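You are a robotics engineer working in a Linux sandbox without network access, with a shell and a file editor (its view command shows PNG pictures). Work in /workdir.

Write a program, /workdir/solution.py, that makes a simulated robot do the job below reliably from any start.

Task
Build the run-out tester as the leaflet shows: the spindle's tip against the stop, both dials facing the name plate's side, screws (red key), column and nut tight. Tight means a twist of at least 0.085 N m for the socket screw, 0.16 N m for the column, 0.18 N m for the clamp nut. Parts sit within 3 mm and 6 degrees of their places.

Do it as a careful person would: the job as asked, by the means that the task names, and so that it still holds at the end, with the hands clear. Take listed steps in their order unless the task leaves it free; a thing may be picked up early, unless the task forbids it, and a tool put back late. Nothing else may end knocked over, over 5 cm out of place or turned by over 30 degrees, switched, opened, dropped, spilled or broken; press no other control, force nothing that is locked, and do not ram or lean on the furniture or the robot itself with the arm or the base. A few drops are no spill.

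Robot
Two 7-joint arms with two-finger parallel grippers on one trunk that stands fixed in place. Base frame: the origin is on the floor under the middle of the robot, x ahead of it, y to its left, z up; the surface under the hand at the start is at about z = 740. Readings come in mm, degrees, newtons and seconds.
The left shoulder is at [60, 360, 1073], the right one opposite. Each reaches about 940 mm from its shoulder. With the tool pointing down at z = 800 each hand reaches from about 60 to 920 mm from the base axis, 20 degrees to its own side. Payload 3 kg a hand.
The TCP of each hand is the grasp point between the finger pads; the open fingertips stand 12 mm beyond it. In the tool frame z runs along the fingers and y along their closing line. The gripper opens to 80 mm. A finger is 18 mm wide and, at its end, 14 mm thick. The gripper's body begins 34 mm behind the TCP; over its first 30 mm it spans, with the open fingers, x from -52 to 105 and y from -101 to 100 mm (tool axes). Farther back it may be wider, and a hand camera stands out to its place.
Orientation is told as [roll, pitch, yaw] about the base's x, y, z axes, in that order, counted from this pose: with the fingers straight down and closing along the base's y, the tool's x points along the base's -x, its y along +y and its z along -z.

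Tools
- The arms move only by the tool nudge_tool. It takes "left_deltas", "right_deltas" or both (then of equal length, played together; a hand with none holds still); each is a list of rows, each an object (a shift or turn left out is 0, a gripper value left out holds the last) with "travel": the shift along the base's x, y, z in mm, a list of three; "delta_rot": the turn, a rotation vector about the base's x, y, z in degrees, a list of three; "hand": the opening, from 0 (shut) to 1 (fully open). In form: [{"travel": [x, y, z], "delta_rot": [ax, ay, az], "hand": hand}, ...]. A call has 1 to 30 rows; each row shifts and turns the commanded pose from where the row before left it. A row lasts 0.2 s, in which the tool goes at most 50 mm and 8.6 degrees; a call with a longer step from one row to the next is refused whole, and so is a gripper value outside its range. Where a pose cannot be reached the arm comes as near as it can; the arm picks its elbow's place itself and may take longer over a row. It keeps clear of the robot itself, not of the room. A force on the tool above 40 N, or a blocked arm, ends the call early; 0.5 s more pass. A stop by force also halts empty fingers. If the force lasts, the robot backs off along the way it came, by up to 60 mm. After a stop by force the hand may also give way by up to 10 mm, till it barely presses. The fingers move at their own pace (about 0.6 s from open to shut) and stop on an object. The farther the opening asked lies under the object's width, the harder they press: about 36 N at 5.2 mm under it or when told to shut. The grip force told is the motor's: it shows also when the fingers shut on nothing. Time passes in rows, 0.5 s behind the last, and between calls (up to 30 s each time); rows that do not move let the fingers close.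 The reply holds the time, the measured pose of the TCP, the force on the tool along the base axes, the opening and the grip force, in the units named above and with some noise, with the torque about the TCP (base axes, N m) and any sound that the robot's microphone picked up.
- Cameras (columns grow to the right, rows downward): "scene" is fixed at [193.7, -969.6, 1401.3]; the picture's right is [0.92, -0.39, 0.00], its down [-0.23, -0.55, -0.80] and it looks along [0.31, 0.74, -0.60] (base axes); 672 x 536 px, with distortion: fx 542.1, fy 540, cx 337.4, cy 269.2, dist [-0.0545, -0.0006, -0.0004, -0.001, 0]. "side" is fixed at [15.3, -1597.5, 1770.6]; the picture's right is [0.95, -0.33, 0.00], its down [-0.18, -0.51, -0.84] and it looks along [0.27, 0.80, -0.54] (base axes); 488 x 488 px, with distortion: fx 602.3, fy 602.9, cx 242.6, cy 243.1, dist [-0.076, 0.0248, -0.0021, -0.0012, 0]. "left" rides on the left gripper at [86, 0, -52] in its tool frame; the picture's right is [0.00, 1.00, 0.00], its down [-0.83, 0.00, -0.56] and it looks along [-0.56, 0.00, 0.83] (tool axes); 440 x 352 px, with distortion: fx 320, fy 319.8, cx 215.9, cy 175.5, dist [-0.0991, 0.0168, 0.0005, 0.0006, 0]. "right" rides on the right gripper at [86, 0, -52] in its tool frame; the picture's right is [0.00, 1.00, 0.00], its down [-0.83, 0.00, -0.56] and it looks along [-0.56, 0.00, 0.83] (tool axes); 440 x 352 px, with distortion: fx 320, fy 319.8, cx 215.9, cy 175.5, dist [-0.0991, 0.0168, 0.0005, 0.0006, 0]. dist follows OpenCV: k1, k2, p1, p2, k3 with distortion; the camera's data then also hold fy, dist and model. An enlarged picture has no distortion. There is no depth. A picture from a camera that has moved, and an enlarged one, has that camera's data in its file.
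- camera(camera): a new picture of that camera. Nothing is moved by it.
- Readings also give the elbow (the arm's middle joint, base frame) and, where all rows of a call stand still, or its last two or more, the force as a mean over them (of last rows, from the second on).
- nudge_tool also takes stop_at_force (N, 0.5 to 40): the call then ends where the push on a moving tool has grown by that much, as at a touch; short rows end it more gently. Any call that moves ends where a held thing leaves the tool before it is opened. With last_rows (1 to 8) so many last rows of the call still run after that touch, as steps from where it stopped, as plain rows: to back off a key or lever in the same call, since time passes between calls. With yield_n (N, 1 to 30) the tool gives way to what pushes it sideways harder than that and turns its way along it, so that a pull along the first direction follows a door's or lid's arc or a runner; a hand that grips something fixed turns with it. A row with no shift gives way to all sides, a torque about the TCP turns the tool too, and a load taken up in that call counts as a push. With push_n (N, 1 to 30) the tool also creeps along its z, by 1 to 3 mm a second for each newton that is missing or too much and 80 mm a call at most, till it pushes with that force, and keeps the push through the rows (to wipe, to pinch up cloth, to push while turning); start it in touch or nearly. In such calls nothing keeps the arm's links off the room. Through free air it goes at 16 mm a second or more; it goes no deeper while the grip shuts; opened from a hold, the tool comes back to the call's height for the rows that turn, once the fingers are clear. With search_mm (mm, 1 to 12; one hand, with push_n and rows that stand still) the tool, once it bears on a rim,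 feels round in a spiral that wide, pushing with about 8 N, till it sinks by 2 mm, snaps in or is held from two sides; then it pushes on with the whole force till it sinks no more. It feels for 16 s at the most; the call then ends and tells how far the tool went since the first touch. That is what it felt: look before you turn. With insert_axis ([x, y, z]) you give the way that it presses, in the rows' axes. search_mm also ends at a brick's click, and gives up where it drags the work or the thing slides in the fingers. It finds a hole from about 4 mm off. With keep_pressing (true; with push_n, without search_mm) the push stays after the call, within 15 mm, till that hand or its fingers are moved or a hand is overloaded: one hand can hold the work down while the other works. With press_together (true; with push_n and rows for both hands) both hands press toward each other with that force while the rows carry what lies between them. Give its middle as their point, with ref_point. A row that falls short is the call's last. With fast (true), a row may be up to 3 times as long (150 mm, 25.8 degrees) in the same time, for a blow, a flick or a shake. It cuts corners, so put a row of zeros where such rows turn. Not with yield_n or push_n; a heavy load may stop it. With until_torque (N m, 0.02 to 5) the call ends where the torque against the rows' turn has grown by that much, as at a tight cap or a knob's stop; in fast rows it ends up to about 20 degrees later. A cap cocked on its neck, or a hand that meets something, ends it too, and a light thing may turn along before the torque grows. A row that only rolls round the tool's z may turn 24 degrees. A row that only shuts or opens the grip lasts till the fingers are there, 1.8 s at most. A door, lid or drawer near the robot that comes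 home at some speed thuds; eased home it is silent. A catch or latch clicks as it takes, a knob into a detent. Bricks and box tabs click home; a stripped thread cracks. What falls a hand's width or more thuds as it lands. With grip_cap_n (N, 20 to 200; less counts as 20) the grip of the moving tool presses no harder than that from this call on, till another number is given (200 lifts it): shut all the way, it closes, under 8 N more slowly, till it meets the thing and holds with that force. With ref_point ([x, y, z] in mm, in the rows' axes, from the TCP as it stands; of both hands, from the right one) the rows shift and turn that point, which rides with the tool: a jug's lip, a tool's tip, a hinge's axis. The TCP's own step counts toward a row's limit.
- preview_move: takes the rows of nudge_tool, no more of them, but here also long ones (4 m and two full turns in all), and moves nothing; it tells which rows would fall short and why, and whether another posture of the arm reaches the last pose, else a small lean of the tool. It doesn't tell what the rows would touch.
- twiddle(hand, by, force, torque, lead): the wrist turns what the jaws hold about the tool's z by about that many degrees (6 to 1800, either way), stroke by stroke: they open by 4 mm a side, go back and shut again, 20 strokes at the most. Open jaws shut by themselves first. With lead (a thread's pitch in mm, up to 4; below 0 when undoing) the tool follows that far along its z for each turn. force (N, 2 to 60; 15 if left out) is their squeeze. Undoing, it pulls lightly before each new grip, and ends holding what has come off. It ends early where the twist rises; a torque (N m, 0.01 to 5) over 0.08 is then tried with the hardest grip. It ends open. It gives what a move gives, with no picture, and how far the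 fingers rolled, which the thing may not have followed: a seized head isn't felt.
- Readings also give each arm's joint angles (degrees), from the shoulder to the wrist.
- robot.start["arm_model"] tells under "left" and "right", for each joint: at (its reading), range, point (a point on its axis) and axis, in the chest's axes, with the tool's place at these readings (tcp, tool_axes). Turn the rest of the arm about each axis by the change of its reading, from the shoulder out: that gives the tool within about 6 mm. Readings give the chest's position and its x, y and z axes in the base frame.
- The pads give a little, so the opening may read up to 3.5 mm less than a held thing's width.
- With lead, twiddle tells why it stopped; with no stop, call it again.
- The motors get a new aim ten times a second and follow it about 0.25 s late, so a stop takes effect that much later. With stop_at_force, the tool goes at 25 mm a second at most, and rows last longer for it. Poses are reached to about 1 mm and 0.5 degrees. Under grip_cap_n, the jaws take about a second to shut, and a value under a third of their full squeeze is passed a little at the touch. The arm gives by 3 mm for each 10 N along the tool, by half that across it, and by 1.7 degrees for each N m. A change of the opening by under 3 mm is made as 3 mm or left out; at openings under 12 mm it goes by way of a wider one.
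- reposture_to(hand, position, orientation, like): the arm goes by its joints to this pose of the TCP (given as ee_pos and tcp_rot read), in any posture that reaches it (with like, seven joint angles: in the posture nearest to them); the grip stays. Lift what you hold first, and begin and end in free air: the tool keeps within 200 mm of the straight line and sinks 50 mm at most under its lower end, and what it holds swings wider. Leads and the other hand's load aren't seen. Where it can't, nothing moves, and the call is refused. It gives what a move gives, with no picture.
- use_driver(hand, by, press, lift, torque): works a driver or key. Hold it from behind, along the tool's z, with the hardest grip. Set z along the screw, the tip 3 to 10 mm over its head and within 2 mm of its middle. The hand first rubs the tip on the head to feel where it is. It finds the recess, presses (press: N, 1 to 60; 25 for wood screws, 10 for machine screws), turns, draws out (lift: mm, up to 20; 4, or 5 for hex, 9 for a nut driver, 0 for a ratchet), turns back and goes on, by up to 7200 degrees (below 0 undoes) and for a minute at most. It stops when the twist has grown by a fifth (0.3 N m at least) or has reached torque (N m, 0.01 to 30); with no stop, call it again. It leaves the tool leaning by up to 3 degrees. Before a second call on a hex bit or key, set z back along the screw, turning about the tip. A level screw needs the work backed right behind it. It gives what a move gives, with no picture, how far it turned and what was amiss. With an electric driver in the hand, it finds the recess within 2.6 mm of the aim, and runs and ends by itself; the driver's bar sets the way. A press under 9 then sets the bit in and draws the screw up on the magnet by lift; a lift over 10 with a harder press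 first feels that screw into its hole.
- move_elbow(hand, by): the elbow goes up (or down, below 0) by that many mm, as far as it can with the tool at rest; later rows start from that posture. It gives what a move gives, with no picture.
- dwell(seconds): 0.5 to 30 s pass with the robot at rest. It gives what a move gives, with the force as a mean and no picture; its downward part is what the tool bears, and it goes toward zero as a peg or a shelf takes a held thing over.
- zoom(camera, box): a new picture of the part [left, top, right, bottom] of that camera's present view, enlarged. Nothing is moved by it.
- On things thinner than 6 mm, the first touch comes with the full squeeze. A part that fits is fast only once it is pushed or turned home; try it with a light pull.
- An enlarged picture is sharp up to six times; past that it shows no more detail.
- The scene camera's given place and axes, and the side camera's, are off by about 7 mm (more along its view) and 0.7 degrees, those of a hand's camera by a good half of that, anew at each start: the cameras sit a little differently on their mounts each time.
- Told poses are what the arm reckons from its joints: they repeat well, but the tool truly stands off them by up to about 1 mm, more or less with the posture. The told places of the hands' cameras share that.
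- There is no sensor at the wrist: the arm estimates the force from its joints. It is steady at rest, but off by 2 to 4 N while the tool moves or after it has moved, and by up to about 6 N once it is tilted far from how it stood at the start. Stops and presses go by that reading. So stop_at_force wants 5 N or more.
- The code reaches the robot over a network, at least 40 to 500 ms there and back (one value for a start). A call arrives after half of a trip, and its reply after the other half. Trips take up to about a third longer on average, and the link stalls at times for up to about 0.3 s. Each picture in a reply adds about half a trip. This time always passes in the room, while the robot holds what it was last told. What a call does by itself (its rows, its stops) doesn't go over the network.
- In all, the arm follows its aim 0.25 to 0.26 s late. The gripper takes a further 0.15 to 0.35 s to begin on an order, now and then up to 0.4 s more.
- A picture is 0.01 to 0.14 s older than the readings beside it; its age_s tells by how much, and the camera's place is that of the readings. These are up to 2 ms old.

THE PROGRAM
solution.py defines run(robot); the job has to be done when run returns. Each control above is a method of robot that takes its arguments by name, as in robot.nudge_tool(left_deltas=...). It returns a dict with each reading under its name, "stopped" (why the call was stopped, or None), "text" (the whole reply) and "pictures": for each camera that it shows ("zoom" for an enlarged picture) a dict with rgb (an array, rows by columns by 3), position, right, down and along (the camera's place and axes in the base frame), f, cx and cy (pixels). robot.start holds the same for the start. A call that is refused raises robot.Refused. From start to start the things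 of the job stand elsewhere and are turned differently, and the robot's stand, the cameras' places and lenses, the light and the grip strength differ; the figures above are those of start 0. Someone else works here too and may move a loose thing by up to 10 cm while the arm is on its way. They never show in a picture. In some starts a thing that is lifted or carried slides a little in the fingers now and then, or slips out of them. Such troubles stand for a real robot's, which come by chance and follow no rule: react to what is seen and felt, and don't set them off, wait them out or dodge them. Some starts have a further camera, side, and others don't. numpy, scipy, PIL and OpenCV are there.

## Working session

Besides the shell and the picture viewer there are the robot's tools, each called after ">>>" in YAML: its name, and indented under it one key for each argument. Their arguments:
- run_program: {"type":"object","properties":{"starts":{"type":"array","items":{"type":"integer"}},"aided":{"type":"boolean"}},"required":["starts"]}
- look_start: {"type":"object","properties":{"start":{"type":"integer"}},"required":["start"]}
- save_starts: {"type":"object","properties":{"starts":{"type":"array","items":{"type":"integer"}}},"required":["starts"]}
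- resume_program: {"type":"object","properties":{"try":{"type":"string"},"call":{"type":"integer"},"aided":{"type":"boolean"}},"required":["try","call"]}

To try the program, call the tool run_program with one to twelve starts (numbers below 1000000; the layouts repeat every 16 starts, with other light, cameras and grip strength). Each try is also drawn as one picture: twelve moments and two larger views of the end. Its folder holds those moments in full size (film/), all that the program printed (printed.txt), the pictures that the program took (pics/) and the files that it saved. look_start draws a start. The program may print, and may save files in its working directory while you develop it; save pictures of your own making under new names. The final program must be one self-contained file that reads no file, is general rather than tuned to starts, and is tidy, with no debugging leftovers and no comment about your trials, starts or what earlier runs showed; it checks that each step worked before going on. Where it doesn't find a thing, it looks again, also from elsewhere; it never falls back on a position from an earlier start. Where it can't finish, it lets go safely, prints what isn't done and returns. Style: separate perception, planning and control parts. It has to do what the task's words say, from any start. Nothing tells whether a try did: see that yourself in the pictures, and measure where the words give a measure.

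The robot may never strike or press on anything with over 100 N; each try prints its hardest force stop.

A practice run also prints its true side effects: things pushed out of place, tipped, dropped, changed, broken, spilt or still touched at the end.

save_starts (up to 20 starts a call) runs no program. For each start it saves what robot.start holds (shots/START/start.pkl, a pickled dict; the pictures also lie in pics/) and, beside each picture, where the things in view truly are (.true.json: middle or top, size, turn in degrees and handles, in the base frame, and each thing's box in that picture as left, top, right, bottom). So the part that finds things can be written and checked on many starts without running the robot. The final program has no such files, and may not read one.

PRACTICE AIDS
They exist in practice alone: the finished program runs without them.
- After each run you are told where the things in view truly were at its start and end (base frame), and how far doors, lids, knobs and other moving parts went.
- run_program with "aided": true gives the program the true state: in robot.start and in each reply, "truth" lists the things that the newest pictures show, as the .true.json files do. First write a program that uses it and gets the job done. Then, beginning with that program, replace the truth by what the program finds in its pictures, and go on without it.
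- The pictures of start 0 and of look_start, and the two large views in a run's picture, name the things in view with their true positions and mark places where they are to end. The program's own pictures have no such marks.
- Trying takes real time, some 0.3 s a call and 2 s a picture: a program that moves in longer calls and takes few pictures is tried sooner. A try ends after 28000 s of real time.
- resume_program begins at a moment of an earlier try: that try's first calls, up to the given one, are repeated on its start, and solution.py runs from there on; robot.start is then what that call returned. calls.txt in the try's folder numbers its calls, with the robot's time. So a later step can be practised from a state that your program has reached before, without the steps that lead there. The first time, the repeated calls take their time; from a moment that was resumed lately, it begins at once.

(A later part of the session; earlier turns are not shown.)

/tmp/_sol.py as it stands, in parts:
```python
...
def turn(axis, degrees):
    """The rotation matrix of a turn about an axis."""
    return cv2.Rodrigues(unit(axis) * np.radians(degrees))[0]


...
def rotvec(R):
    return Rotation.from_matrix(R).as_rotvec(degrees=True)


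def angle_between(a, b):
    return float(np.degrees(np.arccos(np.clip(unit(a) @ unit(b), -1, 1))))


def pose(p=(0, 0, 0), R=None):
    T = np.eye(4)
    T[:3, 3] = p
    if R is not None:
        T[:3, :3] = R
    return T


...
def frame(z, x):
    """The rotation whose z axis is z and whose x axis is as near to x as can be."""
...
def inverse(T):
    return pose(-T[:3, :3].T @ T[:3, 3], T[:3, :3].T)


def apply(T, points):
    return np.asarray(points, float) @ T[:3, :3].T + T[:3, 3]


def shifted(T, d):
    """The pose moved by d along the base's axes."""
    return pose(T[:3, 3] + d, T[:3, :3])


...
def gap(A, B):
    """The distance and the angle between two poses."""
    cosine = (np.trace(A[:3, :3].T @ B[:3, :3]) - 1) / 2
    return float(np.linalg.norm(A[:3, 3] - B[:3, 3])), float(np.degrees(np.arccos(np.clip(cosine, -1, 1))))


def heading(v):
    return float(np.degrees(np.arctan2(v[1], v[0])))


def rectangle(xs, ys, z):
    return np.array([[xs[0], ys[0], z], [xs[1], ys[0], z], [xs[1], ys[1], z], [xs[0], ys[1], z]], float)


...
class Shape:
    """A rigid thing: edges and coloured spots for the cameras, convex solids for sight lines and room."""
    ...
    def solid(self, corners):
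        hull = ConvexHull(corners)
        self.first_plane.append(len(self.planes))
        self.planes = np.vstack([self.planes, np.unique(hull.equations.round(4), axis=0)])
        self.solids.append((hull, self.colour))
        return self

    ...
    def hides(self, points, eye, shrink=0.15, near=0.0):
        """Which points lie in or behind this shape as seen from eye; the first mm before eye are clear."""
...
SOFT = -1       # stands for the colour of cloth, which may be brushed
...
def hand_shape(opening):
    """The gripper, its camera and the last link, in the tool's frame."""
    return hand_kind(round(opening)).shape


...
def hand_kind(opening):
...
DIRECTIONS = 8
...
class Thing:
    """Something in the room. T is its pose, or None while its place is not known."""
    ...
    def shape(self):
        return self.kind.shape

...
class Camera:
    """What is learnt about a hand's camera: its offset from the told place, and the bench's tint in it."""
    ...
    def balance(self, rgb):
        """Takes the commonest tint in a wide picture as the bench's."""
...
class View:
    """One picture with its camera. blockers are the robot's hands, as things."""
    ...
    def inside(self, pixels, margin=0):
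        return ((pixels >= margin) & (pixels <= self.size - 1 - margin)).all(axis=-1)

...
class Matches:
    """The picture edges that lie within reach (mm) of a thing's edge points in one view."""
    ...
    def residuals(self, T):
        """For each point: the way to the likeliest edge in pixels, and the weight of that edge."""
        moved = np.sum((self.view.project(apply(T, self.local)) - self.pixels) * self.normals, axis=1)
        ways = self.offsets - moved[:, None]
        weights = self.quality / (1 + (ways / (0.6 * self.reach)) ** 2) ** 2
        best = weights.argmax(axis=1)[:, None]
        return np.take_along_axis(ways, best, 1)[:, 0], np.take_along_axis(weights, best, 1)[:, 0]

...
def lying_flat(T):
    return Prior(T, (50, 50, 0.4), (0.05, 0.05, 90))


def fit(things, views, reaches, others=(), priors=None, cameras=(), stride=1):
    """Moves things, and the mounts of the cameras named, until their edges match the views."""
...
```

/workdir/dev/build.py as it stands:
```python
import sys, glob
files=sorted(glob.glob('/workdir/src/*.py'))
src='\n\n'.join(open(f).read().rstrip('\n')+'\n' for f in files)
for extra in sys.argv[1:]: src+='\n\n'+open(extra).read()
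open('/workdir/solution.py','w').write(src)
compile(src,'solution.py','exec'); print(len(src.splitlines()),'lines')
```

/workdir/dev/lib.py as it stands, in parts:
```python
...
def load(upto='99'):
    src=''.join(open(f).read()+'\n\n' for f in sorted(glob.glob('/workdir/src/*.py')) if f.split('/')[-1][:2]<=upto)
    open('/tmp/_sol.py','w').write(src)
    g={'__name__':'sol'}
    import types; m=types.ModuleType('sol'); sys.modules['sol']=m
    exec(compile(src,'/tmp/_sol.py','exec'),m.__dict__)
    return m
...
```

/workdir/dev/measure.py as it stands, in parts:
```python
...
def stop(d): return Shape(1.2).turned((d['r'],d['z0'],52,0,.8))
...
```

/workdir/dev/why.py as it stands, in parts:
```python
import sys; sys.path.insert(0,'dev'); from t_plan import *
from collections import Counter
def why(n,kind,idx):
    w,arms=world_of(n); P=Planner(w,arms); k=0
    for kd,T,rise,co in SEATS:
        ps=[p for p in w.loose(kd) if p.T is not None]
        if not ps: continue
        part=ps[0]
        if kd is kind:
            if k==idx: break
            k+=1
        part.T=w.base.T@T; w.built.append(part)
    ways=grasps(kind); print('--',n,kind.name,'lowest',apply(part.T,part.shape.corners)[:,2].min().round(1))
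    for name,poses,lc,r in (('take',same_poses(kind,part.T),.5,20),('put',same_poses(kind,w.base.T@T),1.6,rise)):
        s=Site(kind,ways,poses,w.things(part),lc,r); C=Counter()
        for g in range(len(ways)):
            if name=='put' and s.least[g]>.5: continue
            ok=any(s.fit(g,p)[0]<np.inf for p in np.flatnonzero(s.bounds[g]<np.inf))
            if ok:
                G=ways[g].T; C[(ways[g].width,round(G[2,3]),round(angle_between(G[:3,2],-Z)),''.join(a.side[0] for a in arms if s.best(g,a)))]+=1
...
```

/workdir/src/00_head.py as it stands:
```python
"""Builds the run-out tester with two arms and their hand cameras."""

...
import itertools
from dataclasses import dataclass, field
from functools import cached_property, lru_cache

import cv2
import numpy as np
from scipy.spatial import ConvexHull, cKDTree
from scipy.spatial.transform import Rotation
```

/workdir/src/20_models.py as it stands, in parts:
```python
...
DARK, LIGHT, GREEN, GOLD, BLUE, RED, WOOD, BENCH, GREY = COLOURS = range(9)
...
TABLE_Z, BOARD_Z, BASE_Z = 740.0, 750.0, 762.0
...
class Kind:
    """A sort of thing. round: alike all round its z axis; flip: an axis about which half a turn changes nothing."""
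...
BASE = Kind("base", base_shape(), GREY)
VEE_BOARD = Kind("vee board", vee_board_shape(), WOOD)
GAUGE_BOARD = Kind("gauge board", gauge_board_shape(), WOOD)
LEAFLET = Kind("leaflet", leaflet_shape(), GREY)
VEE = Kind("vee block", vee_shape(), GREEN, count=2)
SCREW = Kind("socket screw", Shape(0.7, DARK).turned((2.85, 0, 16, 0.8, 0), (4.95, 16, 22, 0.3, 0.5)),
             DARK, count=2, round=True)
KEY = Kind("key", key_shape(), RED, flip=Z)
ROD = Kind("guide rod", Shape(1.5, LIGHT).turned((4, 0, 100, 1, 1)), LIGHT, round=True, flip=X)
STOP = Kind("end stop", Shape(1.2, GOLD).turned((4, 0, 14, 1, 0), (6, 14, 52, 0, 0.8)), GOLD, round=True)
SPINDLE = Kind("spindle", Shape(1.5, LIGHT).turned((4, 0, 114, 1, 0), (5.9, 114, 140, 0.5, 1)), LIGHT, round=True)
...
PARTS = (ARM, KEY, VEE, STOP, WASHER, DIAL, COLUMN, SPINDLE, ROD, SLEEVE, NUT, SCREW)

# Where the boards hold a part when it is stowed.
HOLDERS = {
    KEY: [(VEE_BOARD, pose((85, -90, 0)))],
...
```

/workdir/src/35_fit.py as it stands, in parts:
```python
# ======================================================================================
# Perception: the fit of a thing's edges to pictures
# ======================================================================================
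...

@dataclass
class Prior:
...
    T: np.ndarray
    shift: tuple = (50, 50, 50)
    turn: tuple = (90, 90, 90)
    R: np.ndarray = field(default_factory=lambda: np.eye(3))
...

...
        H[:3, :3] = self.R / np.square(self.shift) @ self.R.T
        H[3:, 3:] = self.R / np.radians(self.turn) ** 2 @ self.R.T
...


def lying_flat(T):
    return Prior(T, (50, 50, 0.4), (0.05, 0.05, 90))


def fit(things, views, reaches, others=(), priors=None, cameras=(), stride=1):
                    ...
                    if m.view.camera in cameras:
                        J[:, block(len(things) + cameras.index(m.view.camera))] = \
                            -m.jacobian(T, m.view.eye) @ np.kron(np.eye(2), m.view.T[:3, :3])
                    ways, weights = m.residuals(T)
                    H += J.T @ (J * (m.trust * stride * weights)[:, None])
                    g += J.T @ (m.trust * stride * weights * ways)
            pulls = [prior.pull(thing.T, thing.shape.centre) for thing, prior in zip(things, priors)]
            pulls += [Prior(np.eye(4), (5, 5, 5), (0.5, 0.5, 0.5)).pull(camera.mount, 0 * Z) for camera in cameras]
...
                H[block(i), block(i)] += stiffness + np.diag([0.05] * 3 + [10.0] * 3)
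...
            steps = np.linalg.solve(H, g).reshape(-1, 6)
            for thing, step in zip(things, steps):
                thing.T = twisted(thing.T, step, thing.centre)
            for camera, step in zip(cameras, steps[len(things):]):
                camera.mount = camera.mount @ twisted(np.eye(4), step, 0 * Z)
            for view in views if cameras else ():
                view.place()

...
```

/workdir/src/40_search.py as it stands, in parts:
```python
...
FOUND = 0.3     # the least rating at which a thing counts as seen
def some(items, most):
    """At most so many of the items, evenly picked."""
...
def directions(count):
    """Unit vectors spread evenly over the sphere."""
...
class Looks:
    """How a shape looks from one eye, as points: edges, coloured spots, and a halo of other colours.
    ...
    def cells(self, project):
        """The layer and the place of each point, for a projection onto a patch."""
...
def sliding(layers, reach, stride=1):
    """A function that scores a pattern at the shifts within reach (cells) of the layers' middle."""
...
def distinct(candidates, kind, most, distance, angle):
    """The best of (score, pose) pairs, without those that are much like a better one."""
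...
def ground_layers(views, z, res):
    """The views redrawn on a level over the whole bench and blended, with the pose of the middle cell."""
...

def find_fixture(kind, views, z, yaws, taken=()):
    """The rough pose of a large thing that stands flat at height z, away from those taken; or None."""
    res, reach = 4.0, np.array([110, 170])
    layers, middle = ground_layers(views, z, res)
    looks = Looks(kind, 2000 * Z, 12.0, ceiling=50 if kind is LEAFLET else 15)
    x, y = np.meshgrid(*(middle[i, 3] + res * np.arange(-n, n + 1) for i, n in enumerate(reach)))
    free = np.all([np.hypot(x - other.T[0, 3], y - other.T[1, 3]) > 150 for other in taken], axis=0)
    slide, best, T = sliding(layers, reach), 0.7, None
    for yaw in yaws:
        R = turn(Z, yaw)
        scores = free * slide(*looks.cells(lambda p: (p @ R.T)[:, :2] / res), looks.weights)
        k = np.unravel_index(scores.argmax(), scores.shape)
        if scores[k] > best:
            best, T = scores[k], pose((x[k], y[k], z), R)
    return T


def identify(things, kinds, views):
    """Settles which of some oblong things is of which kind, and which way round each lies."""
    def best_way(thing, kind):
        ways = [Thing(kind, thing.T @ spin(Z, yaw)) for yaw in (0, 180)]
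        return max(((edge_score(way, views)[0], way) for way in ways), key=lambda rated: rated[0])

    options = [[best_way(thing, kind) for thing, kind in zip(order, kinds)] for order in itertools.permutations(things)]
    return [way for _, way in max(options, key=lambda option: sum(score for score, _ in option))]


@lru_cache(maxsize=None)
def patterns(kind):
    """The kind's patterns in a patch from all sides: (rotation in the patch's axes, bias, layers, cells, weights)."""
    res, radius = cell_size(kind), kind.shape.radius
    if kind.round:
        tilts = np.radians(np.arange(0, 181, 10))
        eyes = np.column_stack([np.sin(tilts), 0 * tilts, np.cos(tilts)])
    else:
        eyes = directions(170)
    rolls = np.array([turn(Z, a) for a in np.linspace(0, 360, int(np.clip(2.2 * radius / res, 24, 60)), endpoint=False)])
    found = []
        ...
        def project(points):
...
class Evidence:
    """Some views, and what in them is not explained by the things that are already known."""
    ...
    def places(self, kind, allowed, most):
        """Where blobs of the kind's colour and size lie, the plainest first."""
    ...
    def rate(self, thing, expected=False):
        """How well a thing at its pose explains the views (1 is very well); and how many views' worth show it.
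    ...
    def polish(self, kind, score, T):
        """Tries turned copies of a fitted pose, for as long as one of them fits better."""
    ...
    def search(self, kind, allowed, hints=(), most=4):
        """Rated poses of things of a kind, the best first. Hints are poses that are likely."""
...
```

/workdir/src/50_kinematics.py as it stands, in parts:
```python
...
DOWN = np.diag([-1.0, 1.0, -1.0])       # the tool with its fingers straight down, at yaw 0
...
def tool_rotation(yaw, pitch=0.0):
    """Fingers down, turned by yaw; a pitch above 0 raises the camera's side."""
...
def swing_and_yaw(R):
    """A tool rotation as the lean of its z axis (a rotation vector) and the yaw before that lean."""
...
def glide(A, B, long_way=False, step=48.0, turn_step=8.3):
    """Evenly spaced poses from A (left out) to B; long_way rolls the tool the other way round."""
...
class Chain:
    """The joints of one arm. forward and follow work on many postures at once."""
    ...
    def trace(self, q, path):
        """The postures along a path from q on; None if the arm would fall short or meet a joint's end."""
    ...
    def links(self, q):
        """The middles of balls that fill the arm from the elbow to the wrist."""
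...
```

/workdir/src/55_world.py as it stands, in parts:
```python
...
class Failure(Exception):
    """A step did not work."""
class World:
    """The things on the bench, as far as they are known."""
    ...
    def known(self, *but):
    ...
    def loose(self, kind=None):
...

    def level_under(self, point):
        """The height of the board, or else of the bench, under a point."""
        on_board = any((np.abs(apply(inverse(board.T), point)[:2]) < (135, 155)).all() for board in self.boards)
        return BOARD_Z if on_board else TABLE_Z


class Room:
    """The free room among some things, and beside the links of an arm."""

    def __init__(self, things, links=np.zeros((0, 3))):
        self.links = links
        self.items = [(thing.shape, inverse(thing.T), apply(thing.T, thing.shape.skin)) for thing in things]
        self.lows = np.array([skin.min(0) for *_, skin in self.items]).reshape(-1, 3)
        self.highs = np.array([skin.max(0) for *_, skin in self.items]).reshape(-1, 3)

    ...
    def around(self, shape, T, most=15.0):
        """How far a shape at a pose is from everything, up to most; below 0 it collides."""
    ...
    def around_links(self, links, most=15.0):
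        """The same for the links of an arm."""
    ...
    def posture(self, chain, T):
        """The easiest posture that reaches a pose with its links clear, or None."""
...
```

View /tmp/m.png

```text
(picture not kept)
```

```bash
cd /workdir
python - <<'E'
p='src/35_fit.py'; s=open(p).read()
old=s[s.index('@dataclass\nclass Prior:'):s.index('def lying_flat')]
new='''@dataclass
class Prior:
    """A belief that a pose is near T: the doubts (mm, degrees) along and about the axes R, at the point held."""
    T: np.ndarray
    shift: tuple = (50, 50, 50)
    turn: tuple = (90, 90, 90)
    R: np.ndarray = field(default_factory=lambda: np.eye(3))
    held: np.ndarray = None

    def pull(self, T, pivot):
        """The stiffness, and the pull back to the belief, for a pose that turns about its own point pivot."""
        held = pivot if self.held is None else apply(inverse(self.T), self.held)
        H, lever = np.zeros((6, 6)), np.eye(6)
        H[:3, :3] = self.R / np.square(self.shift) @ self.R.T
        H[3:, 3:] = self.R / np.radians(self.turn) ** 2 @ self.R.T
        lever[:3, 3:] = np.cross(T[:3, :3] @ (held - pivot), np.eye(3))
        back = np.concatenate([apply(self.T, held) - apply(T, held), np.radians(rotvec(self.T[:3, :3] @ T[:3, :3].T))])
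        return lever.T @ H @ lever, lever.T @ H @ back


'''
s=s.replace(old,new)
s=s.replace('''            for i, (stiffness, back) in enumerate(pulls):
                H[block(i), block(i)] += stiffness + np.diag([0.05] * 3 + [10.0] * 3)
                g[block(i)] += stiffness @ back''','''            for i, (stiffness, pull) in enumerate(pulls):
                H[block(i), block(i)] += stiffness + np.diag([0.05] * 3 + [10.0] * 3)
                g[block(i)] += pull''')
open(p,'w').write(s)
import numpy as np
r=np.array([1.,2,3]); w=np.array([.3,-.2,.5]); print(np.cross(r,np.eye(3))@w, np.cross(w,r))
E
cat > src/70_control.py <<'E'
# ======================================================================================
# Control: the two arms
# ======================================================================================

SIDES = ("left", "right")
FULL_OPENING = 80.0
CAMERA_IN_TOOL = pose((86, 0, -52), frame((-0.5623, 0, 0.8269), Y))


class Arm:
    """One arm: its last readings, the pose that it was last told, and the part that it holds."""

    def __init__(self, side, start):
        self.side, self.sign = side, 1 if side == "left" else -1
        chest = pose(start["chest position"], np.array(start["chest axes"], float).T)
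        self.chain, self.camera = Chain(start["arm_model"][side], chest), Camera()
        self.load = self.hold = None
        self.read(start)
        self.aim = self.T

    def read(self, reply):
        get = lambda name: np.array(reply[f"{self.side}_{name}"], float)
        self.T = pose(get("ee_pos"), Rotation.from_euler("xyz", get("tcp_rot"), degrees=True).as_matrix() @ DOWN)
        self.joints, self.force, self.torque = get("joint angles"), get("contact_force"), get("wrist_torque")
        self.width = float(get("grip_width"))
        if self.load:
            self.load.T = self.T @ self.hold

    def holds(self, part, T=None):
        """Notes which part the hand holds, if any, and where that is now."""
        self.load = part
        if part:
            part.T, self.hold = T, inverse(self.T) @ T

    @property
    def hand(self):
        return Thing(hand_kind(round(self.width)), self.T)


def rows_of(poses):
    return [{"travel": (b[:3, 3] - a[:3, 3]).round(4).tolist(),
             "delta_rot": rotvec(b[:3, :3] @ a[:3, :3].T).round(4).tolist()} for a, b in zip(poses, poses[1:])]


class Rig:
    """The robot's controls, with the arms' state kept up to date."""

    def __init__(self, robot):
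        self.robot = robot
        self.arms = [Arm(side, robot.start) for side in SIDES]

    def other(self, arm):
        return self.arms[arm is self.arms[0]]

    def call(self, tool, **arguments):
        try:
            reply = getattr(self.robot, tool)(**arguments)
        except self.robot.Refused as refusal:
            raise Failure(f"{tool} was refused: {refusal}") from refusal
        if "left_ee_pos" in reply:
            for arm in self.arms:
                arm.read(reply)
        return reply

    def work(self, tool, arm, **arguments):
        """Calls a control that moves an arm by itself."""
        reply = self.call(tool, hand=arm.side, **arguments)
        arm.aim = arm.T
        return reply

    def play(self, arm, path, opening=None, **options):
        """Sends poses as rows, 30 a call; returns the last reply, which may tell of a stop."""
        for first in range(0, len(path), 30):
            rows = rows_of([arm.aim] + path[first:first + 30])
            if opening is not None:
                rows[0]["hand"] = float(np.clip(opening / FULL_OPENING, 0, 1))
            arm.aim = path[first:first + 30][-1]
            reply = self.call("nudge_tool", **{arm.side + "_deltas": rows}, **options)
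            astray = (np.array(gap(arm.aim, arm.T)) > (2.5, 1.2)).any() and np.linalg.norm(arm.force) < 6
            if reply["stopped"] or astray or "push_n" in options:
                arm.aim = arm.T
            if reply["stopped"]:
                break
        return reply

    def grip(self, arm, opening):
        return self.play(arm, [arm.aim], opening)

    def allows(self, arm, path):
        """Whether the robot itself finds a path in reach."""
        poses = [arm.aim] + path[::-1][::len(path) // 30 + 1][::-1]
        return "every row is in reach" in self.call("preview_move", **{arm.side + "_deltas": rows_of(poses)})["text"]
E
cat > src/75_motion.py <<'E'
# ======================================================================================
# Control: moves through the room
# ======================================================================================

BERTH = 14.0        # the room that a travelling hand keeps round itself


def raised(T, level):
    return shifted(T, max(0.0, level - T[2, 3]) * Z)


class Mover:
    """Takes the hands from pose to pose without touching anything."""

    def __init__(self, rig, world):
        self.rig, self.world = rig, world

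    def room(self, arm, *but):
        """The room that everything but its own load leaves an arm."""
        other = self.rig.other(arm)
        things = [thing for thing in self.world.things(arm.load, *but) if thing.kind.colour != SOFT]
        return Room(things + [other.hand], other.chain.links(other.joints))

    @staticmethod
    def clearance(room, arm, T, opening):
        free = room.around(hand_shape(opening), T, BERTH)
        return min(free, room.around(arm.load.shape, T @ arm.hold, BERTH)) if arm.load else free

    def routes(self, arm, room, goal, opening, then):
        """Clear paths to a goal, the lowest first, each with the strain of the posture that it ends in."""
        ends = [(T[:3, 3], min(self.clearance(room, arm, T, opening), BERTH)) for T in (arm.aim, goal)]

        def clear(T):
            needed = min([BERTH] + [free - 1 + 0.1 * np.linalg.norm(T[:3, 3] - end) for end, free in ends])
            return self.clearance(room, arm, T, opening) >= needed

        lowest = min(arm.aim[2, 3], goal[2, 3])
        for level in [None] + [level for level in range(860, 1140, 45) if level > lowest + 10]:
            stops = [arm.aim, goal] if level is None else [arm.aim, raised(arm.aim, level), raised(goal, level), goal]
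            for long_way in (False, True):
                legs = [(a, b, long_way and i == len(stops) // 2 - 1) for i, (a, b) in enumerate(zip(stops, stops[1:]))]
                legs = [leg for leg in legs if leg[2] or max(gap(*leg[:2])) > 1e-3] or legs[:1]
                if all(clear(T) for leg in legs for T in glide(*leg, step=16)):
                    path = [T for leg in legs for T in glide(*leg) + [leg[1]]][:-1]
                    postures = arm.chain.trace(arm.joints, path + [T for end in then for T in glide(goal, end)])
                    if postures and all(room.around_links(arm.chain.links(q)) > 0 for q in postures[::-2]):
                        yield path, arm.chain.strain(postures[-1])

    def travel(self, arm, goal, opening=None, then=(), like=None):
        """Goes to a pose, in a posture from which the poses then are in reach, and that is as easy as like."""
        room, widest = self.room(arm), max(arm.width, opening or 0)
        like = room.posture(arm.chain, goal) if like is None else like
        if like is None:
            raise Failure("a pose is out of reach")
        if opening is not None and opening < arm.width - 20 and self.clearance(room, arm, goal, widest) < BERTH:
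            self.rig.grip(arm, opening)
            widest = opening
        for slack in (0.8, np.inf):
            for path, strain in itertools.islice(self.routes(arm, room, goal, widest, then), 3):
                if strain < arm.chain.strain(like) + slack and self.rig.allows(arm, path):
                    return self.follow(arm, path, opening)
            if slack < np.inf:
                self.reposture(arm, goal, like)
        raise Failure("no clear way was found")

    def follow(self, arm, path, opening=None):
        reply = self.rig.play(arm, path, opening)
        if reply["stopped"] or gap(arm.T, path[-1])[0] > 6:
            raise Failure(f"the {arm.side} arm did not arrive ({reply['stopped']})")

    def reposture(self, arm, goal, like):
        """Swings the arm, high over the bench, into a posture from which it comes to the goal as like."""
        high = lambda T: pose((min(T[0, 3], 500), T[1, 3], max(T[2, 3], 1030)), T[:3, :3])
        postures = arm.chain.trace(like, glide(goal, high(goal)))
        path = next((path for path, _ in self.routes(arm, self.room(arm), high(arm.aim), arm.width, ())), None)
        if postures and path and self.rig.allows(arm, path):
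            self.follow(arm, path)
            angles = Rotation.from_matrix(goal[:3, :3] @ DOWN).as_euler("xyz", degrees=True)
            with contextlib.suppress(Failure):
                self.rig.work("reposture_to", arm, position=high(goal)[:3, 3].tolist(), orientation=angles.tolist(),
                              like=postures[-1].tolist())

    def slide(self, arm, goal, step=15.0, force=None):
        """Goes straight to a pose, step mm a row, or till it meets that force; tells whether it got there."""
        options = {"stop_at_force": force} if force else {}
        return not self.rig.play(arm, glide(arm.aim, goal, step=step), **options)["stopped"]

    def settle(self, arm, goal):
        """Comes closer to a pose than the joints' friction allows, by dying sways about it."""
        sways = [shifted(goal, size * np.array([1, 1, 0])) for size in (1.6, -1.3, 1.0, -0.7, 0.4, 0)]
        self.rig.play(arm, glide(arm.aim, goal, step=15) + sways)

    def rise(self, arm):
        """Lifts the hand straight up till it and its load are clear of everything."""
        room = self.room(arm)
        heights = [z for z in range(20, 160, 10) if self.clearance(room, arm, shifted(arm.aim, z * Z), arm.width) > 10]
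        return self.slide(arm, shifted(arm.aim, (heights[0] if heights else 60) * Z), 12.0)

    def park(self, arm):
        """Takes an arm out of the other's way."""
        place = np.array([400, 500 * arm.sign, 1080])
        if np.linalg.norm(arm.T[:3, 3] - place) > 40:
            yaw = swing_and_yaw(arm.T[:3, :3])[1]
            goals = [pose(place, tool_rotation(yaw * share)) for share in (1, 0.7, 0.4, 0)]
            easy = [goal for goal in goals if any(arm.chain.strain(arm.chain.postures(goal)[:1]) < 0.2)]
            self.travel(arm, (easy + goals[-1:])[0])
E
sed -i 's/^import itertools$/import contextlib\nimport itertools/' src/00_head.py
```

```text
[-1.6 -0.4  0.8] [-1.6 -0.4  0.8]
```

```bash
cd /workdir && python - <<'E'
p='src/75_motion.py'; s=open(p).read()
s=s.replace("glide(*leg) + [leg[1]]][:-1]","glide(*leg) + [leg[1]]]")
open(p,'w').write(s)

p='src/55_world.py'; s=open(p).read()
old=s[s.index('    def level_under(self, point):'):s.index('class Room:')]
new='''    def on_bench(self, points):
        """Which points lie near the boards or the base, and not before the bench's edge."""
        front = min(apply(board.T, board.shape.corners)[:, 0].min() for board in self.boards)
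        near = [thing.shape.distance(apply(inverse(thing.T), points)) < 170 for thing in self.boards + [self.base]]
        return np.any(near, axis=0) & (points[:, 0] > front - 50)

    def set_down(self, part):
        """Corrects the height of a part that all but lies on a board or the bench."""
        corners = apply(part.T, part.shape.corners)
        over_board = [(np.abs(apply(inverse(board.T), corners)[:, :2]) < (133, 153)).all(axis=1) for board in self.boards]
        height = (corners[:, 2] - np.where(np.any(over_board, axis=0), BOARD_Z, TABLE_Z)).min()
        if -3 < height < 1.2:
            part.T = shifted(part.T, -height * Z)


'''
s=s.replace(old,new)
open(p,'w').write(s)

p='src/40_search.py'; s=open(p).read()
old=s[s.index('def find_fixture('):s.index('def identify(')]
new='''def find_fixture(kind, views, z, yaws, taken=()):
    """A large thing that stands flat at height z, away from those taken; or None."""
    res, reach = 4.0, np.array([110, 170])
    layers, middle = ground_layers(views, z, res)
    looks = Looks(kind, 2000 * Z, 12.0, ceiling=50 if kind is LEAFLET else 15)
    x, y = np.meshgrid(*(middle[i, 3] + res * np.arange(-n, n + 1) for i, n in enumerate(reach)))
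    free = np.all([np.hypot(x - other.T[0, 3], y - other.T[1, 3]) > 150 for other in taken], axis=0)
    slide, rough = sliding(layers, reach), []
    for yaw in yaws:
        R = turn(Z, yaw)
        scores = free * slide(*looks.cells(lambda p: (p @ R.T)[:, :2] / res), looks.weights)
        k = np.unravel_index(scores.argmax(), scores.shape)
        rough.append((scores[k], pose((x[k], y[k], z), R)))
    things = [Thing(kind, T, score) for score, T in distinct(rough, kind, 3, 25, 20) if score > 0.5]
    for thing in things:
        fit([thing], views, (14, 9, 6), taken, [lying_flat(thing.T)], stride=2)
        thing.score += np.mean([m.residuals(thing.T)[1].mean() for m in (Matches(view, thing, 5, taken) for view in views)
                                if m.count >= 20] or [0])
    return max(things, key=lambda thing: thing.score, default=None)


def find_cloth(views, beyond):
    """The blue rag that may lie on the bench beyond some x, as a low heap; or None."""
    res = 6.0
    layers, middle = ground_layers(views, TABLE_Z + 35, res)
    blue = cv2.morphologyEx((layers[DIRECTIONS + BLUE] > 0.5).astype(np.uint8), cv2.MORPH_OPEN, np.ones((7, 7), np.uint8))
    count, labels = cv2.connectedComponents(blue)
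    for label in 1 + np.argsort(-np.bincount(labels.ravel())[1:]):
        spread = res * (np.argwhere(labels == label)[:, ::-1] - np.array(blue.shape[::-1]) // 2) + middle[:2, 3]
        centre = spread.mean(0)
        if centre[0] > beyond and len(spread) * res ** 2 > 8000:
            heap = [np.column_stack([share * (spread - centre), np.full(len(spread), z)]) for share, z in ((1, 0), (0.6, 85))]
            return Thing(Kind("rag", Shape(8, SOFT).solid(np.vstack(heap)), SOFT), pose((*centre, TABLE_Z)))
    return None


'''
s=s.replace(old,new).replace("    count, labels = cv2.connectedComponents(blue)","    labels = cv2.connectedComponents(blue)[1]")
open(p,'w').write(s)
E
cat > src/80_looking.py <<'E'
# ======================================================================================
# Perception on the move: where the hands look from, and what they look for
# ======================================================================================

SURE = 0.45     # the least rating at which a part counts as seen from close by


def camera_pose(point, distance, yaw, pitch):
    """The tool pose at which its camera looks at a point; at pitch 34 it looks straight down."""
    R = tool_rotation(yaw, pitch)
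    return pose(point - R @ apply(CAMERA_IN_TOOL, distance * Z), R)


def ball(centre, radius):
    return centre + radius * directions(24)


class Eyes:
    """Keeps the world up to date by the hands' cameras."""

    def __init__(self, rig, world, mover):
        self.rig, self.world, self.mover = rig, world, mover

    def view(self, arm, points=None):
        """A picture by an arm's camera; with points, enlarged to hold just them."""
        if points is None:
            picture = self.rig.call("camera", camera=arm.side)["pictures"][arm.side]
        else:
            lens = self.rig.robot.start["pictures"][arm.side]
            size = np.array(np.shape(lens["rgb"])[1::-1])
            q = apply(inverse(arm.T @ CAMERA_IN_TOOL @ arm.camera.mount), points)
            pixels = np.clip(q[:, :2] / np.maximum(q[:, 2:], 20) * lens["f"] + (lens["cx"], lens["cy"]), 0, size)
            half = size / 2 * np.clip(((np.ptp(pixels, axis=0) + 10) / size).max(), 1 / 6, 1)
            middle = np.clip((pixels.min(0) + pixels.max(0)) / 2, half, size - half)
            box = np.rint([*(middle - half), *(middle + half)]).astype(int).tolist()
            picture = self.rig.call("zoom", camera=arm.side, box=box)["pictures"]["zoom"]
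        return View(picture, arm.camera, [each.hand for each in self.rig.arms])

    def arm_for(self, point):
        """The arm that is to look at a point: an empty one on that side. The other gets out of its way."""
        arm = min(self.rig.arms, key=lambda each: 1000 * bool(each.load) + abs(point[1] - 300 * each.sign)
                  + 0.25 * np.linalg.norm(each.T[:3, 3] - point))
        if np.linalg.norm(self.rig.other(arm).T[:2, 3] - point[:2]) < 430:
            self.mover.park(self.rig.other(arm))
        return arm

    def go_and_see(self, arm, points, distance, earlier=(), but=(), pitches=(0, 17)):
        """Takes the camera to where it sees most of some points, and from another side than the earlier views."""
        centre, room, options = points.mean(0), self.mover.room(arm), []
        things = [thing for thing in self.world.things(*but) if np.linalg.norm(thing.centre - centre) < thing.shape.radius + 200]
        for yaw, pitch, far in itertools.product(range(0, 360, 30), pitches, (1, 1.3)):
            T = camera_pose(centre, far * distance, yaw, pitch)
            eye = apply(T, CAMERA_IN_TOOL[:3, 3])
            hidden = np.any([thing.shape.hides(apply(inverse(thing.T), points), apply(inverse(thing.T), eye), 1.0)
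                             for thing in things], axis=0)
            novelty = min([angle_between(eye - centre, view.eye - centre) for view in earlier] + [50])
            options.append((3 * np.mean(hidden) - novelty / 25 + gap(arm.T, T)[1] / 220 + 2 * far, T))
        tried = []
        for cost, T in sorted(options, key=lambda option: option[0]):
            if len(tried) < 6 and self.mover.clearance(room, arm, T, arm.width) >= BERTH:
                q = room.posture(arm.chain, T)
                tried += [] if q is None else [(cost + arm.chain.strain(q), T)]
        for _, T in sorted(tried, key=lambda option: option[0]):
            with contextlib.suppress(Failure):
                return self.mover.travel(arm, T)
        raise Failure("a place cannot be looked at")

    def views_of(self, arm, points, distance, count, enlarged=False, but=()):
        views = []
        for _ in range(count):
            self.go_and_see(arm, points, distance, views, but)
            views.append(self.view(arm, points if enlarged else None))
        return views

    def overview(self, arm, point, distance, yaw=0, pitch=34):
        self.mover.travel(arm, camera_pose(np.array(point, float), distance, yaw, pitch))
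        return self.view(arm)

    # ---- the first look round

    def survey(self):
        """Finds the boards, the base and the things behind them, and learns how the cameras sit."""
        world, arms = self.world, self.rig.arms
        views = [self.overview(arm, (520, 290 * arm.sign, TABLE_Z), 520) for arm in arms]
        for view in views:
            view.camera.balance(view.rgb)
        views += [self.overview(arm, (770, 300 * arm.sign, TABLE_Z), 600, pitch=2) for arm in arms]
        self.find_boards(views)
        self.find_scenery(views)
        self.find_base(views)
        close = {}
        for board in world.boards:
            arm = self.arm_for(board.centre)
            close[board] = [self.overview(arm, board.T[:3, 3], 420, pitch=36)]
            for _ in range(2):
                self.go_and_see(arm, apply(board.T, rectangle((-80, 80), (-80, 80), 60)), 380, close[board], pitches=(6,))
                close[board].append(self.view(arm))
            views += close[board]
        for arm in arms:
            self.mover.park(self.rig.other(arm))
            views += self.views_of(arm, apply(world.base.T, rectangle((-80, 80), (-60, 60), 1)), 260, 3)
        self.calibrate(views)
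        for board in world.boards:
            missing = [part for part in world.parts if HOME[part.kind] is board.kind]
            near = lambda points: world.on_bench(points) & (board.shape.distance(apply(inverse(board.T), points)) < 110)
            self.find(missing, close[board], near)

    def find_boards(self, views):
        for x in (400, 640, None):
            boards = []
            for _ in range(2):
                boards += filter(None, [find_fixture(VEE_BOARD, views, BOARD_Z, np.arange(0, 180, 2.5), boards)])
            if len(boards) == 2:
                self.world.boards = boards
                return
            if x:
                views += [self.overview(arm, (x, 260 * arm.sign, TABLE_Z), 560) for arm in self.rig.arms]
        raise Failure("the boards with the parts were not found")

    def find_scenery(self, views):
        boards = self.world.boards
        leaflet = find_fixture(LEAFLET, views, TABLE_Z, np.arange(-125, -54, 2.5), boards)
        cloth = find_cloth(views, min(board.centre[0] for board in boards) + 60)
        self.world.scenery = list(filter(None, (leaflet, cloth)))

    def find_base(self, views):
        between = np.mean([board.T[:3, 3] for board in self.world.boards], axis=0)
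        for shift in ((0, 0, 0), (80, 0, 0), (-80, 0, 0), (0, 150, 0), (0, -150, 0)):
            views.append(self.overview(self.arm_for(between + shift), between + shift, 480))
            base = find_fixture(BASE, views[-1:], BASE_Z, np.arange(0, 180, 3), self.world.boards)
            if base and base.score > 1.3 and views[-1].inside(views[-1].project(base.T[:3, 3]), 70):
                self.world.base.T = base.T
                return
        raise Failure("the base was not found")

    def calibrate(self, views):
        """Fits the base, the boards and the cameras' mounts to all views together."""
        world = self.world
        for reaches in ((10, 7, 5, 4, 3), (4, 3, 2, 1.5, 1.2)):
            things = [world.base] + world.boards
            priors = [lying_flat(pose((*thing.T[:2, 3], z), thing.T[:3, :3]))
                      for thing, z in zip(things, (BASE_Z, BOARD_Z, BOARD_Z))]
            fit(things, views, reaches, things, priors, [arm.camera for arm in self.rig.arms], stride=2)
            world.base.T = identify([world.base], [BASE], views)[0].T
            world.boards = identify(world.boards, [VEE_BOARD, GAUGE_BOARD], views)
        for thing in world.scenery:
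            if thing.kind is LEAFLET:
                fit([thing], views, (10, 6, 4, 2), world.things(), [lying_flat(thing.T)])

    # ---- loose parts

    def evidence(self, views, *but):
        fixtures = [thing for thing in self.world.fixtures if thing.kind.colour != SOFT]
        return Evidence(views, fixtures, self.world.known(*but))

    def find(self, missing, views, allowed):
        evidence = self.evidence(views)
        evidence.find(missing, allowed, self.world.holders)
        for part in missing:
            if part.T is not None:
                self.world.set_down(part)
        return evidence

    def confirm(self, part, point=None):
        """Looks closely at a part, or for it at a point; tells whether it is there. Its neighbours are fitted too."""
        world, kind = self.world, part.kind
        point = part.centre if point is None else point
        arm, views = self.arm_for(point), []
        target = ball(point, 0.4 * kind.shape.radius) if part.T is None else apply(part.T, some(kind.shape.spots[0], 40))
        for count in (2, 3):
            while len(views) < count:
                self.go_and_see(arm, target, 210 + 0.4 * kind.shape.radius, views, (part,))
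                views.append(self.view(arm, ball(point, kind.shape.radius + 22)))
            evidence = self.evidence(views, part)
            rated = [] if part.T is None else [evidence.polish(kind, *evidence.settle(kind, part.T))]
            if not rated or rated[0][0] < SURE + 0.15:
                near = lambda points: np.linalg.norm(points - point, axis=1) < kind.shape.radius + 25
                rated += evidence.search(kind, near, most=2)
            score, T = max(rated, key=lambda entry: entry[0], default=(0, None))
            if score > SURE + 0.1 or score < FOUND - 0.1:
                break
        if score < SURE - 0.1:
            return False
        part.T, part.score = T, score
        near = [other for other in world.loose() if other.T is not None and other is not self.rig.other(arm).load
                and np.linalg.norm(other.centre - point) < kind.shape.radius + other.shape.radius + 15]
        fit(near, views, (2, 1.2, 0.8), world.things(), [Prior(other.T, (1.5,) * 3, (3,) * 3) for other in near])
        for other in near:
            world.set_down(other)
        return True

    def locate(self, part):
        """Makes sure where a part is; if it is not where it was, searches round there and then everywhere."""
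        world = self.world
        if part.T is not None and self.confirm(part):
            return
        spots = [] if part.T is None else [(np.array([*part.centre[:2], BOARD_Z]), 340)]
        part.T, looked_at = None, []
        fixtures = sorted(world.boards + [world.base], key=lambda thing: (thing.kind is not HOME[part.kind], thing.kind is not BASE))
        for thing in fixtures:
            spots += [(thing.T[:3, 3], 380)] + [(p, 270) for p in apply(thing.T, rectangle((-95, 95), (-100, 100), 0))]
        for centre, distance in spots:
            with contextlib.suppress(Failure):
                views = self.views_of(self.arm_for(centre), centre + rectangle((-60, 60), (-60, 60), 25), distance, 3)
                self.forget_moved(views)
                missing = [part] + [other for other in world.loose() if other.T is None and other is not part]
                evidence = self.find(missing, views, world.on_bench)
                if part.T is not None and self.confirm(part):
                    return
                part.T = None
                for point in evidence.places(part.kind, world.on_bench, 3):
                    if all(np.linalg.norm(point - other) > 15 for other in looked_at):
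                        looked_at.append(point)
                        if self.confirm(part, point):
                            return
        raise Failure(f"the {part.kind.name} was not found")

    def forget_moved(self, views):
        """Drops the poses of loose parts that these views would show but do not."""
        for part in self.world.loose():
            if part.T is not None and all(part is not arm.load for arm in self.rig.arms):
                evidence = self.evidence(views, part)
                if evidence.rate(part)[1] > 1.5 and evidence.settle(part.kind, part.T, True)[0] < FOUND - 0.15:
                    part.T = None
E
python - <<'E'
p='/workdir/src/20_models.py'; s=open(p).read()
s=s.replace('''
# Where the boards hold''','''HOME = {kind: VEE_BOARD if kind in (VEE, SCREW, KEY, ROD, STOP, SPINDLE) else GAUGE_BOARD for kind in PARTS}

# Where the boards hold''')
open(p,'w').write(s)
E
cat > dev/debug.py <<'E'
# ---- development only
import pickle, time, traceback, resource
_KINDS={k.name:k for k in PARTS+(BASE,VEE_BOARD,GAUGE_BOARD,LEAFLET)}
_LOG=open('log.txt','w'); _N=[0]; _T=[0.0]; _VIEWS=[]
def log(*a):
    print(f'[{_N[0]} t{_T[0]:.0f} c{time.process_time():.0f}]',*a,file=_LOG,flush=True)
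def _fmt(T): return f'{T[:3,3].round(1).tolist()} z{T[:3,2].round(2).tolist()} yaw{heading(T[:3,0]):.0f}'
_call=Rig.call
def _logged_call(self,tool,**k):
    try: r=_call(self,tool,**k)
    except Failure as f:
        _N[0]+=1; log('REFUSED',f); raise
    _N[0]+=1; _T[0]=r.get('t',_T[0])
    txt=' | '.join(l for l in r['text'].split('\n') if l and not l.startswith(('left_','right_','chest','t:')))
    opts={a:b for a,b in k.items() if not a.endswith('deltas')}
    if tool in('camera','zoom') or 'every row is in reach' in txt: return r
    side=k.get('hand') or ('left' if 'left_deltas' in k else 'right'); a=self.arms[side=='right']
    if r.get('stopped') or opts or tool!='nudge_tool' or len(txt)>120 or np.linalg.norm(a.force)>7:
        log('   ',tool,side[0],len(k.get(side+'_deltas',[])),opts,'F',a.force.round(1).tolist(),'w',a.width,'z',a.T[2,3].round(1),'::',txt[:330])
    return r
Rig.call=_logged_call
def _things(w): return [(t.kind.name if t.kind.colour!=SOFT else t.shape.corners,t.T) for t in w.fixtures+w.parts]
_view=Eyes.view
def _logged_view(self,arm,points=None):
    v=_view(self,arm,points)
    pic=dict(rgb=cv2.imencode('.png',v.rgb)[1],position=v.told[:3,3],right=v.told[:3,0],down=v.told[:3,1],along=v.told[:3,2],f=v.f[0],fy=v.f[1],cx=v.c[0],cy=v.c[1],dist=v.dist)
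    with open('views.pkl','ab') as f: pickle.dump(dict(n=_N[0],pic=pic,side=arm.side,mount=arm.camera.mount,bench=arm.camera.bench,hands=[(a.width,a.T) for a in self.rig.arms],things=_things(self.world),nb=len(self.world.boards)),f)
    return v
Eyes.view=_logged_view
def _wrap(cls,name,after=None,before=None):
    f=getattr(cls,name)
    def g(self,*a,**k):
        if before: before(self,*a,**k)
        try: r=f(self,*a,**k)
        except Failure as e:
            log('  !',name,e); raise
        if after: after(self,r,*a,**k)
        return r
    setattr(cls,name,g)
_wrap(Eyes,'confirm',lambda s,r,part,point=None: log('confirm',part.kind.name,r,f'{part.score:.2f}',None if point is None else point.round(),part.T is not None and _fmt(pose(part.centre,part.T[:3,:3]))))
_wrap(Eyes,'find_base',lambda s,r,v: log('base',_fmt(s.world.base.T),[(t.kind.name,round(float(t.score),2),t.T[:2,3].round().tolist(),round(heading(t.T[:3,0]))) for t in s.world.boards+s.world.scenery]))
_wrap(Eyes,'survey',lambda s,r: log('survey',_fmt(s.world.base.T),[(p.kind.name[:6],round(float(p.score),2)) for p in s.world.parts],'MB',resource.getrusage(0).ru_maxrss//1000))
_wrap(Mover,'travel'); _wrap(Mover,'reposture',before=lambda s,arm,goal,like: log('reposture',arm.side,arm.joints.round(),like.round()))
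def save_state(rig,world,tag,**extra):
    log('STATE',tag)
    idx=lambda p: None if p is None else world.parts.index(p)
    pickle.dump(dict(n=_N[0],start=dict(rig.robot.start),things=_things(world),built=[idx(p) for p in world.built],
        arms=[(a.camera.mount,a.camera.bench,idx(a.load),a.hold,a.aim) for a in rig.arms],extra=extra),open(f'state_{_N[0]}.pkl','wb'))
def _thing(k,T): return Thing(_KINDS[k] if isinstance(k,str) else Kind('rag',Shape(8,SOFT).solid(k),SOFT),T)
def load_world(d):
    th=[_thing(*t) for t in d['things']]; w=World(); n=len(w.parts); nb=d.get('nb',2)
    w.base,w.boards,w.scenery,w.parts=th[0],th[1:1+nb],th[1+nb:-n],th[-n:]; w.built=[w.parts[i] for i in d.get('built',[])]
    return w
def load_state(robot,path):
    d=pickle.load(open(path,'rb')); now=robot.start; _N[0]=d['n']
    class Proxy:
        start={**d['start'],**{k:v for k,v in now.items() if k not in('pictures','arm_model')}}
        def __getattr__(s,n): return getattr(robot,n)
    rig=Rig(Proxy()); w=load_world(d)
    for a,(m,b,l,h,aim) in zip(rig.arms,d['arms']):
        a.camera.mount,a.camera.bench,a.load,a.hold,a.aim=m,b,None if l is None else w.parts[l],h,aim
    return rig,w,d['extra']
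E
cat > dev/x_survey.py <<'E'
def run(robot):
    rig,world=Rig(robot),World(); mover=Mover(rig,world); eyes=Eyes(rig,world,mover)
    try:
        eyes.survey(); save_state(rig,world,'surveyed')
        for part in sorted(world.parts,key=lambda p:HOME[p.kind].name):
            try: eyes.locate(part)
            except Failure as f: log('FAIL',f)
        save_state(rig,world,'located')
    except Exception: log(traceback.format_exc())
    log('end MB',resource.getrusage(0).ru_maxrss//1000)
E
python dev/build.py dev/debug.py dev/x_survey.py && cat > /tmp/d.py <<'E'
import sys; sys.path.insert(0,'dev'); from t_fix import *
for n in (7,0,6):
    d,cams,V=views_of(n); t0=time.time(); B=[]
    for _ in range(2): B.append(find_fixture(VEE_BOARD,V[:2],BOARD_Z,np.arange(0,180,2.5),B))
    b=find_fixture(BASE,V[9:10],BASE_Z,np.arange(0,180,3),B)
    print([(t.T[:2,3].round(),round(t.score,2)) for t in B+[b]],find_cloth(V[:8],400),time.time()-t0)
E
OMP_NUM_THREADS=1 python /tmp/d.py 2>&1 | cut -c1-200
```

```text
2152 lines
Traceback (most recent call last):
  File "/tmp/d.py", line 6, in <module>
    print([(t.T[:2,3].round(),round(t.score,2)) for t in B+[b]],find_cloth(V[:8],400),time.time()-t0)
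            ^^^
AttributeError: 'NoneType' object has no attribute 'T'
```

```bash
cd /workdir && cat > /tmp/d.py <<'E'
import sys; sys.path.insert(0,'dev'); from t_fix import *
for n in (7,0,6):
    d,cams,V=views_of(n); t0=time.time(); B=[]
    for _ in range(2): B.append(find_fixture(VEE_BOARD,V[:2],BOARD_Z,np.arange(0,180,2.5),B))
    b=find_fixture(BASE,V[9:10],BASE_Z,np.arange(0,180,3),[]); c=find_cloth(V[:8],400)
    print([t and (t.T[:2,3].round(),round(t.score,2)) for t in B+[b]],c and (c.T[:2,3].round(),c.shape.radius),time.time()-t0)
E
OMP_NUM_THREADS=1 python /tmp/d.py 2>&1 | cut -c1-300
```

```text
[(array([615., 359.]), np.float64(1.44)), (array([ 610., -259.]), np.float64(1.38)), None] None 2.2830426692962646
[(array([419., 153.]), np.float64(1.48)), (array([ 424., -416.]), np.float64(1.27)), (array([ 402., -119.]), np.float64(2.08))] None 2.3304684162139893
[(array([514., 321.]), np.float64(1.53)), (array([ 510., -311.]), np.float64(1.29)), (array([557.,  -3.]), np.float64(1.75))] None 2.365290403366089
```

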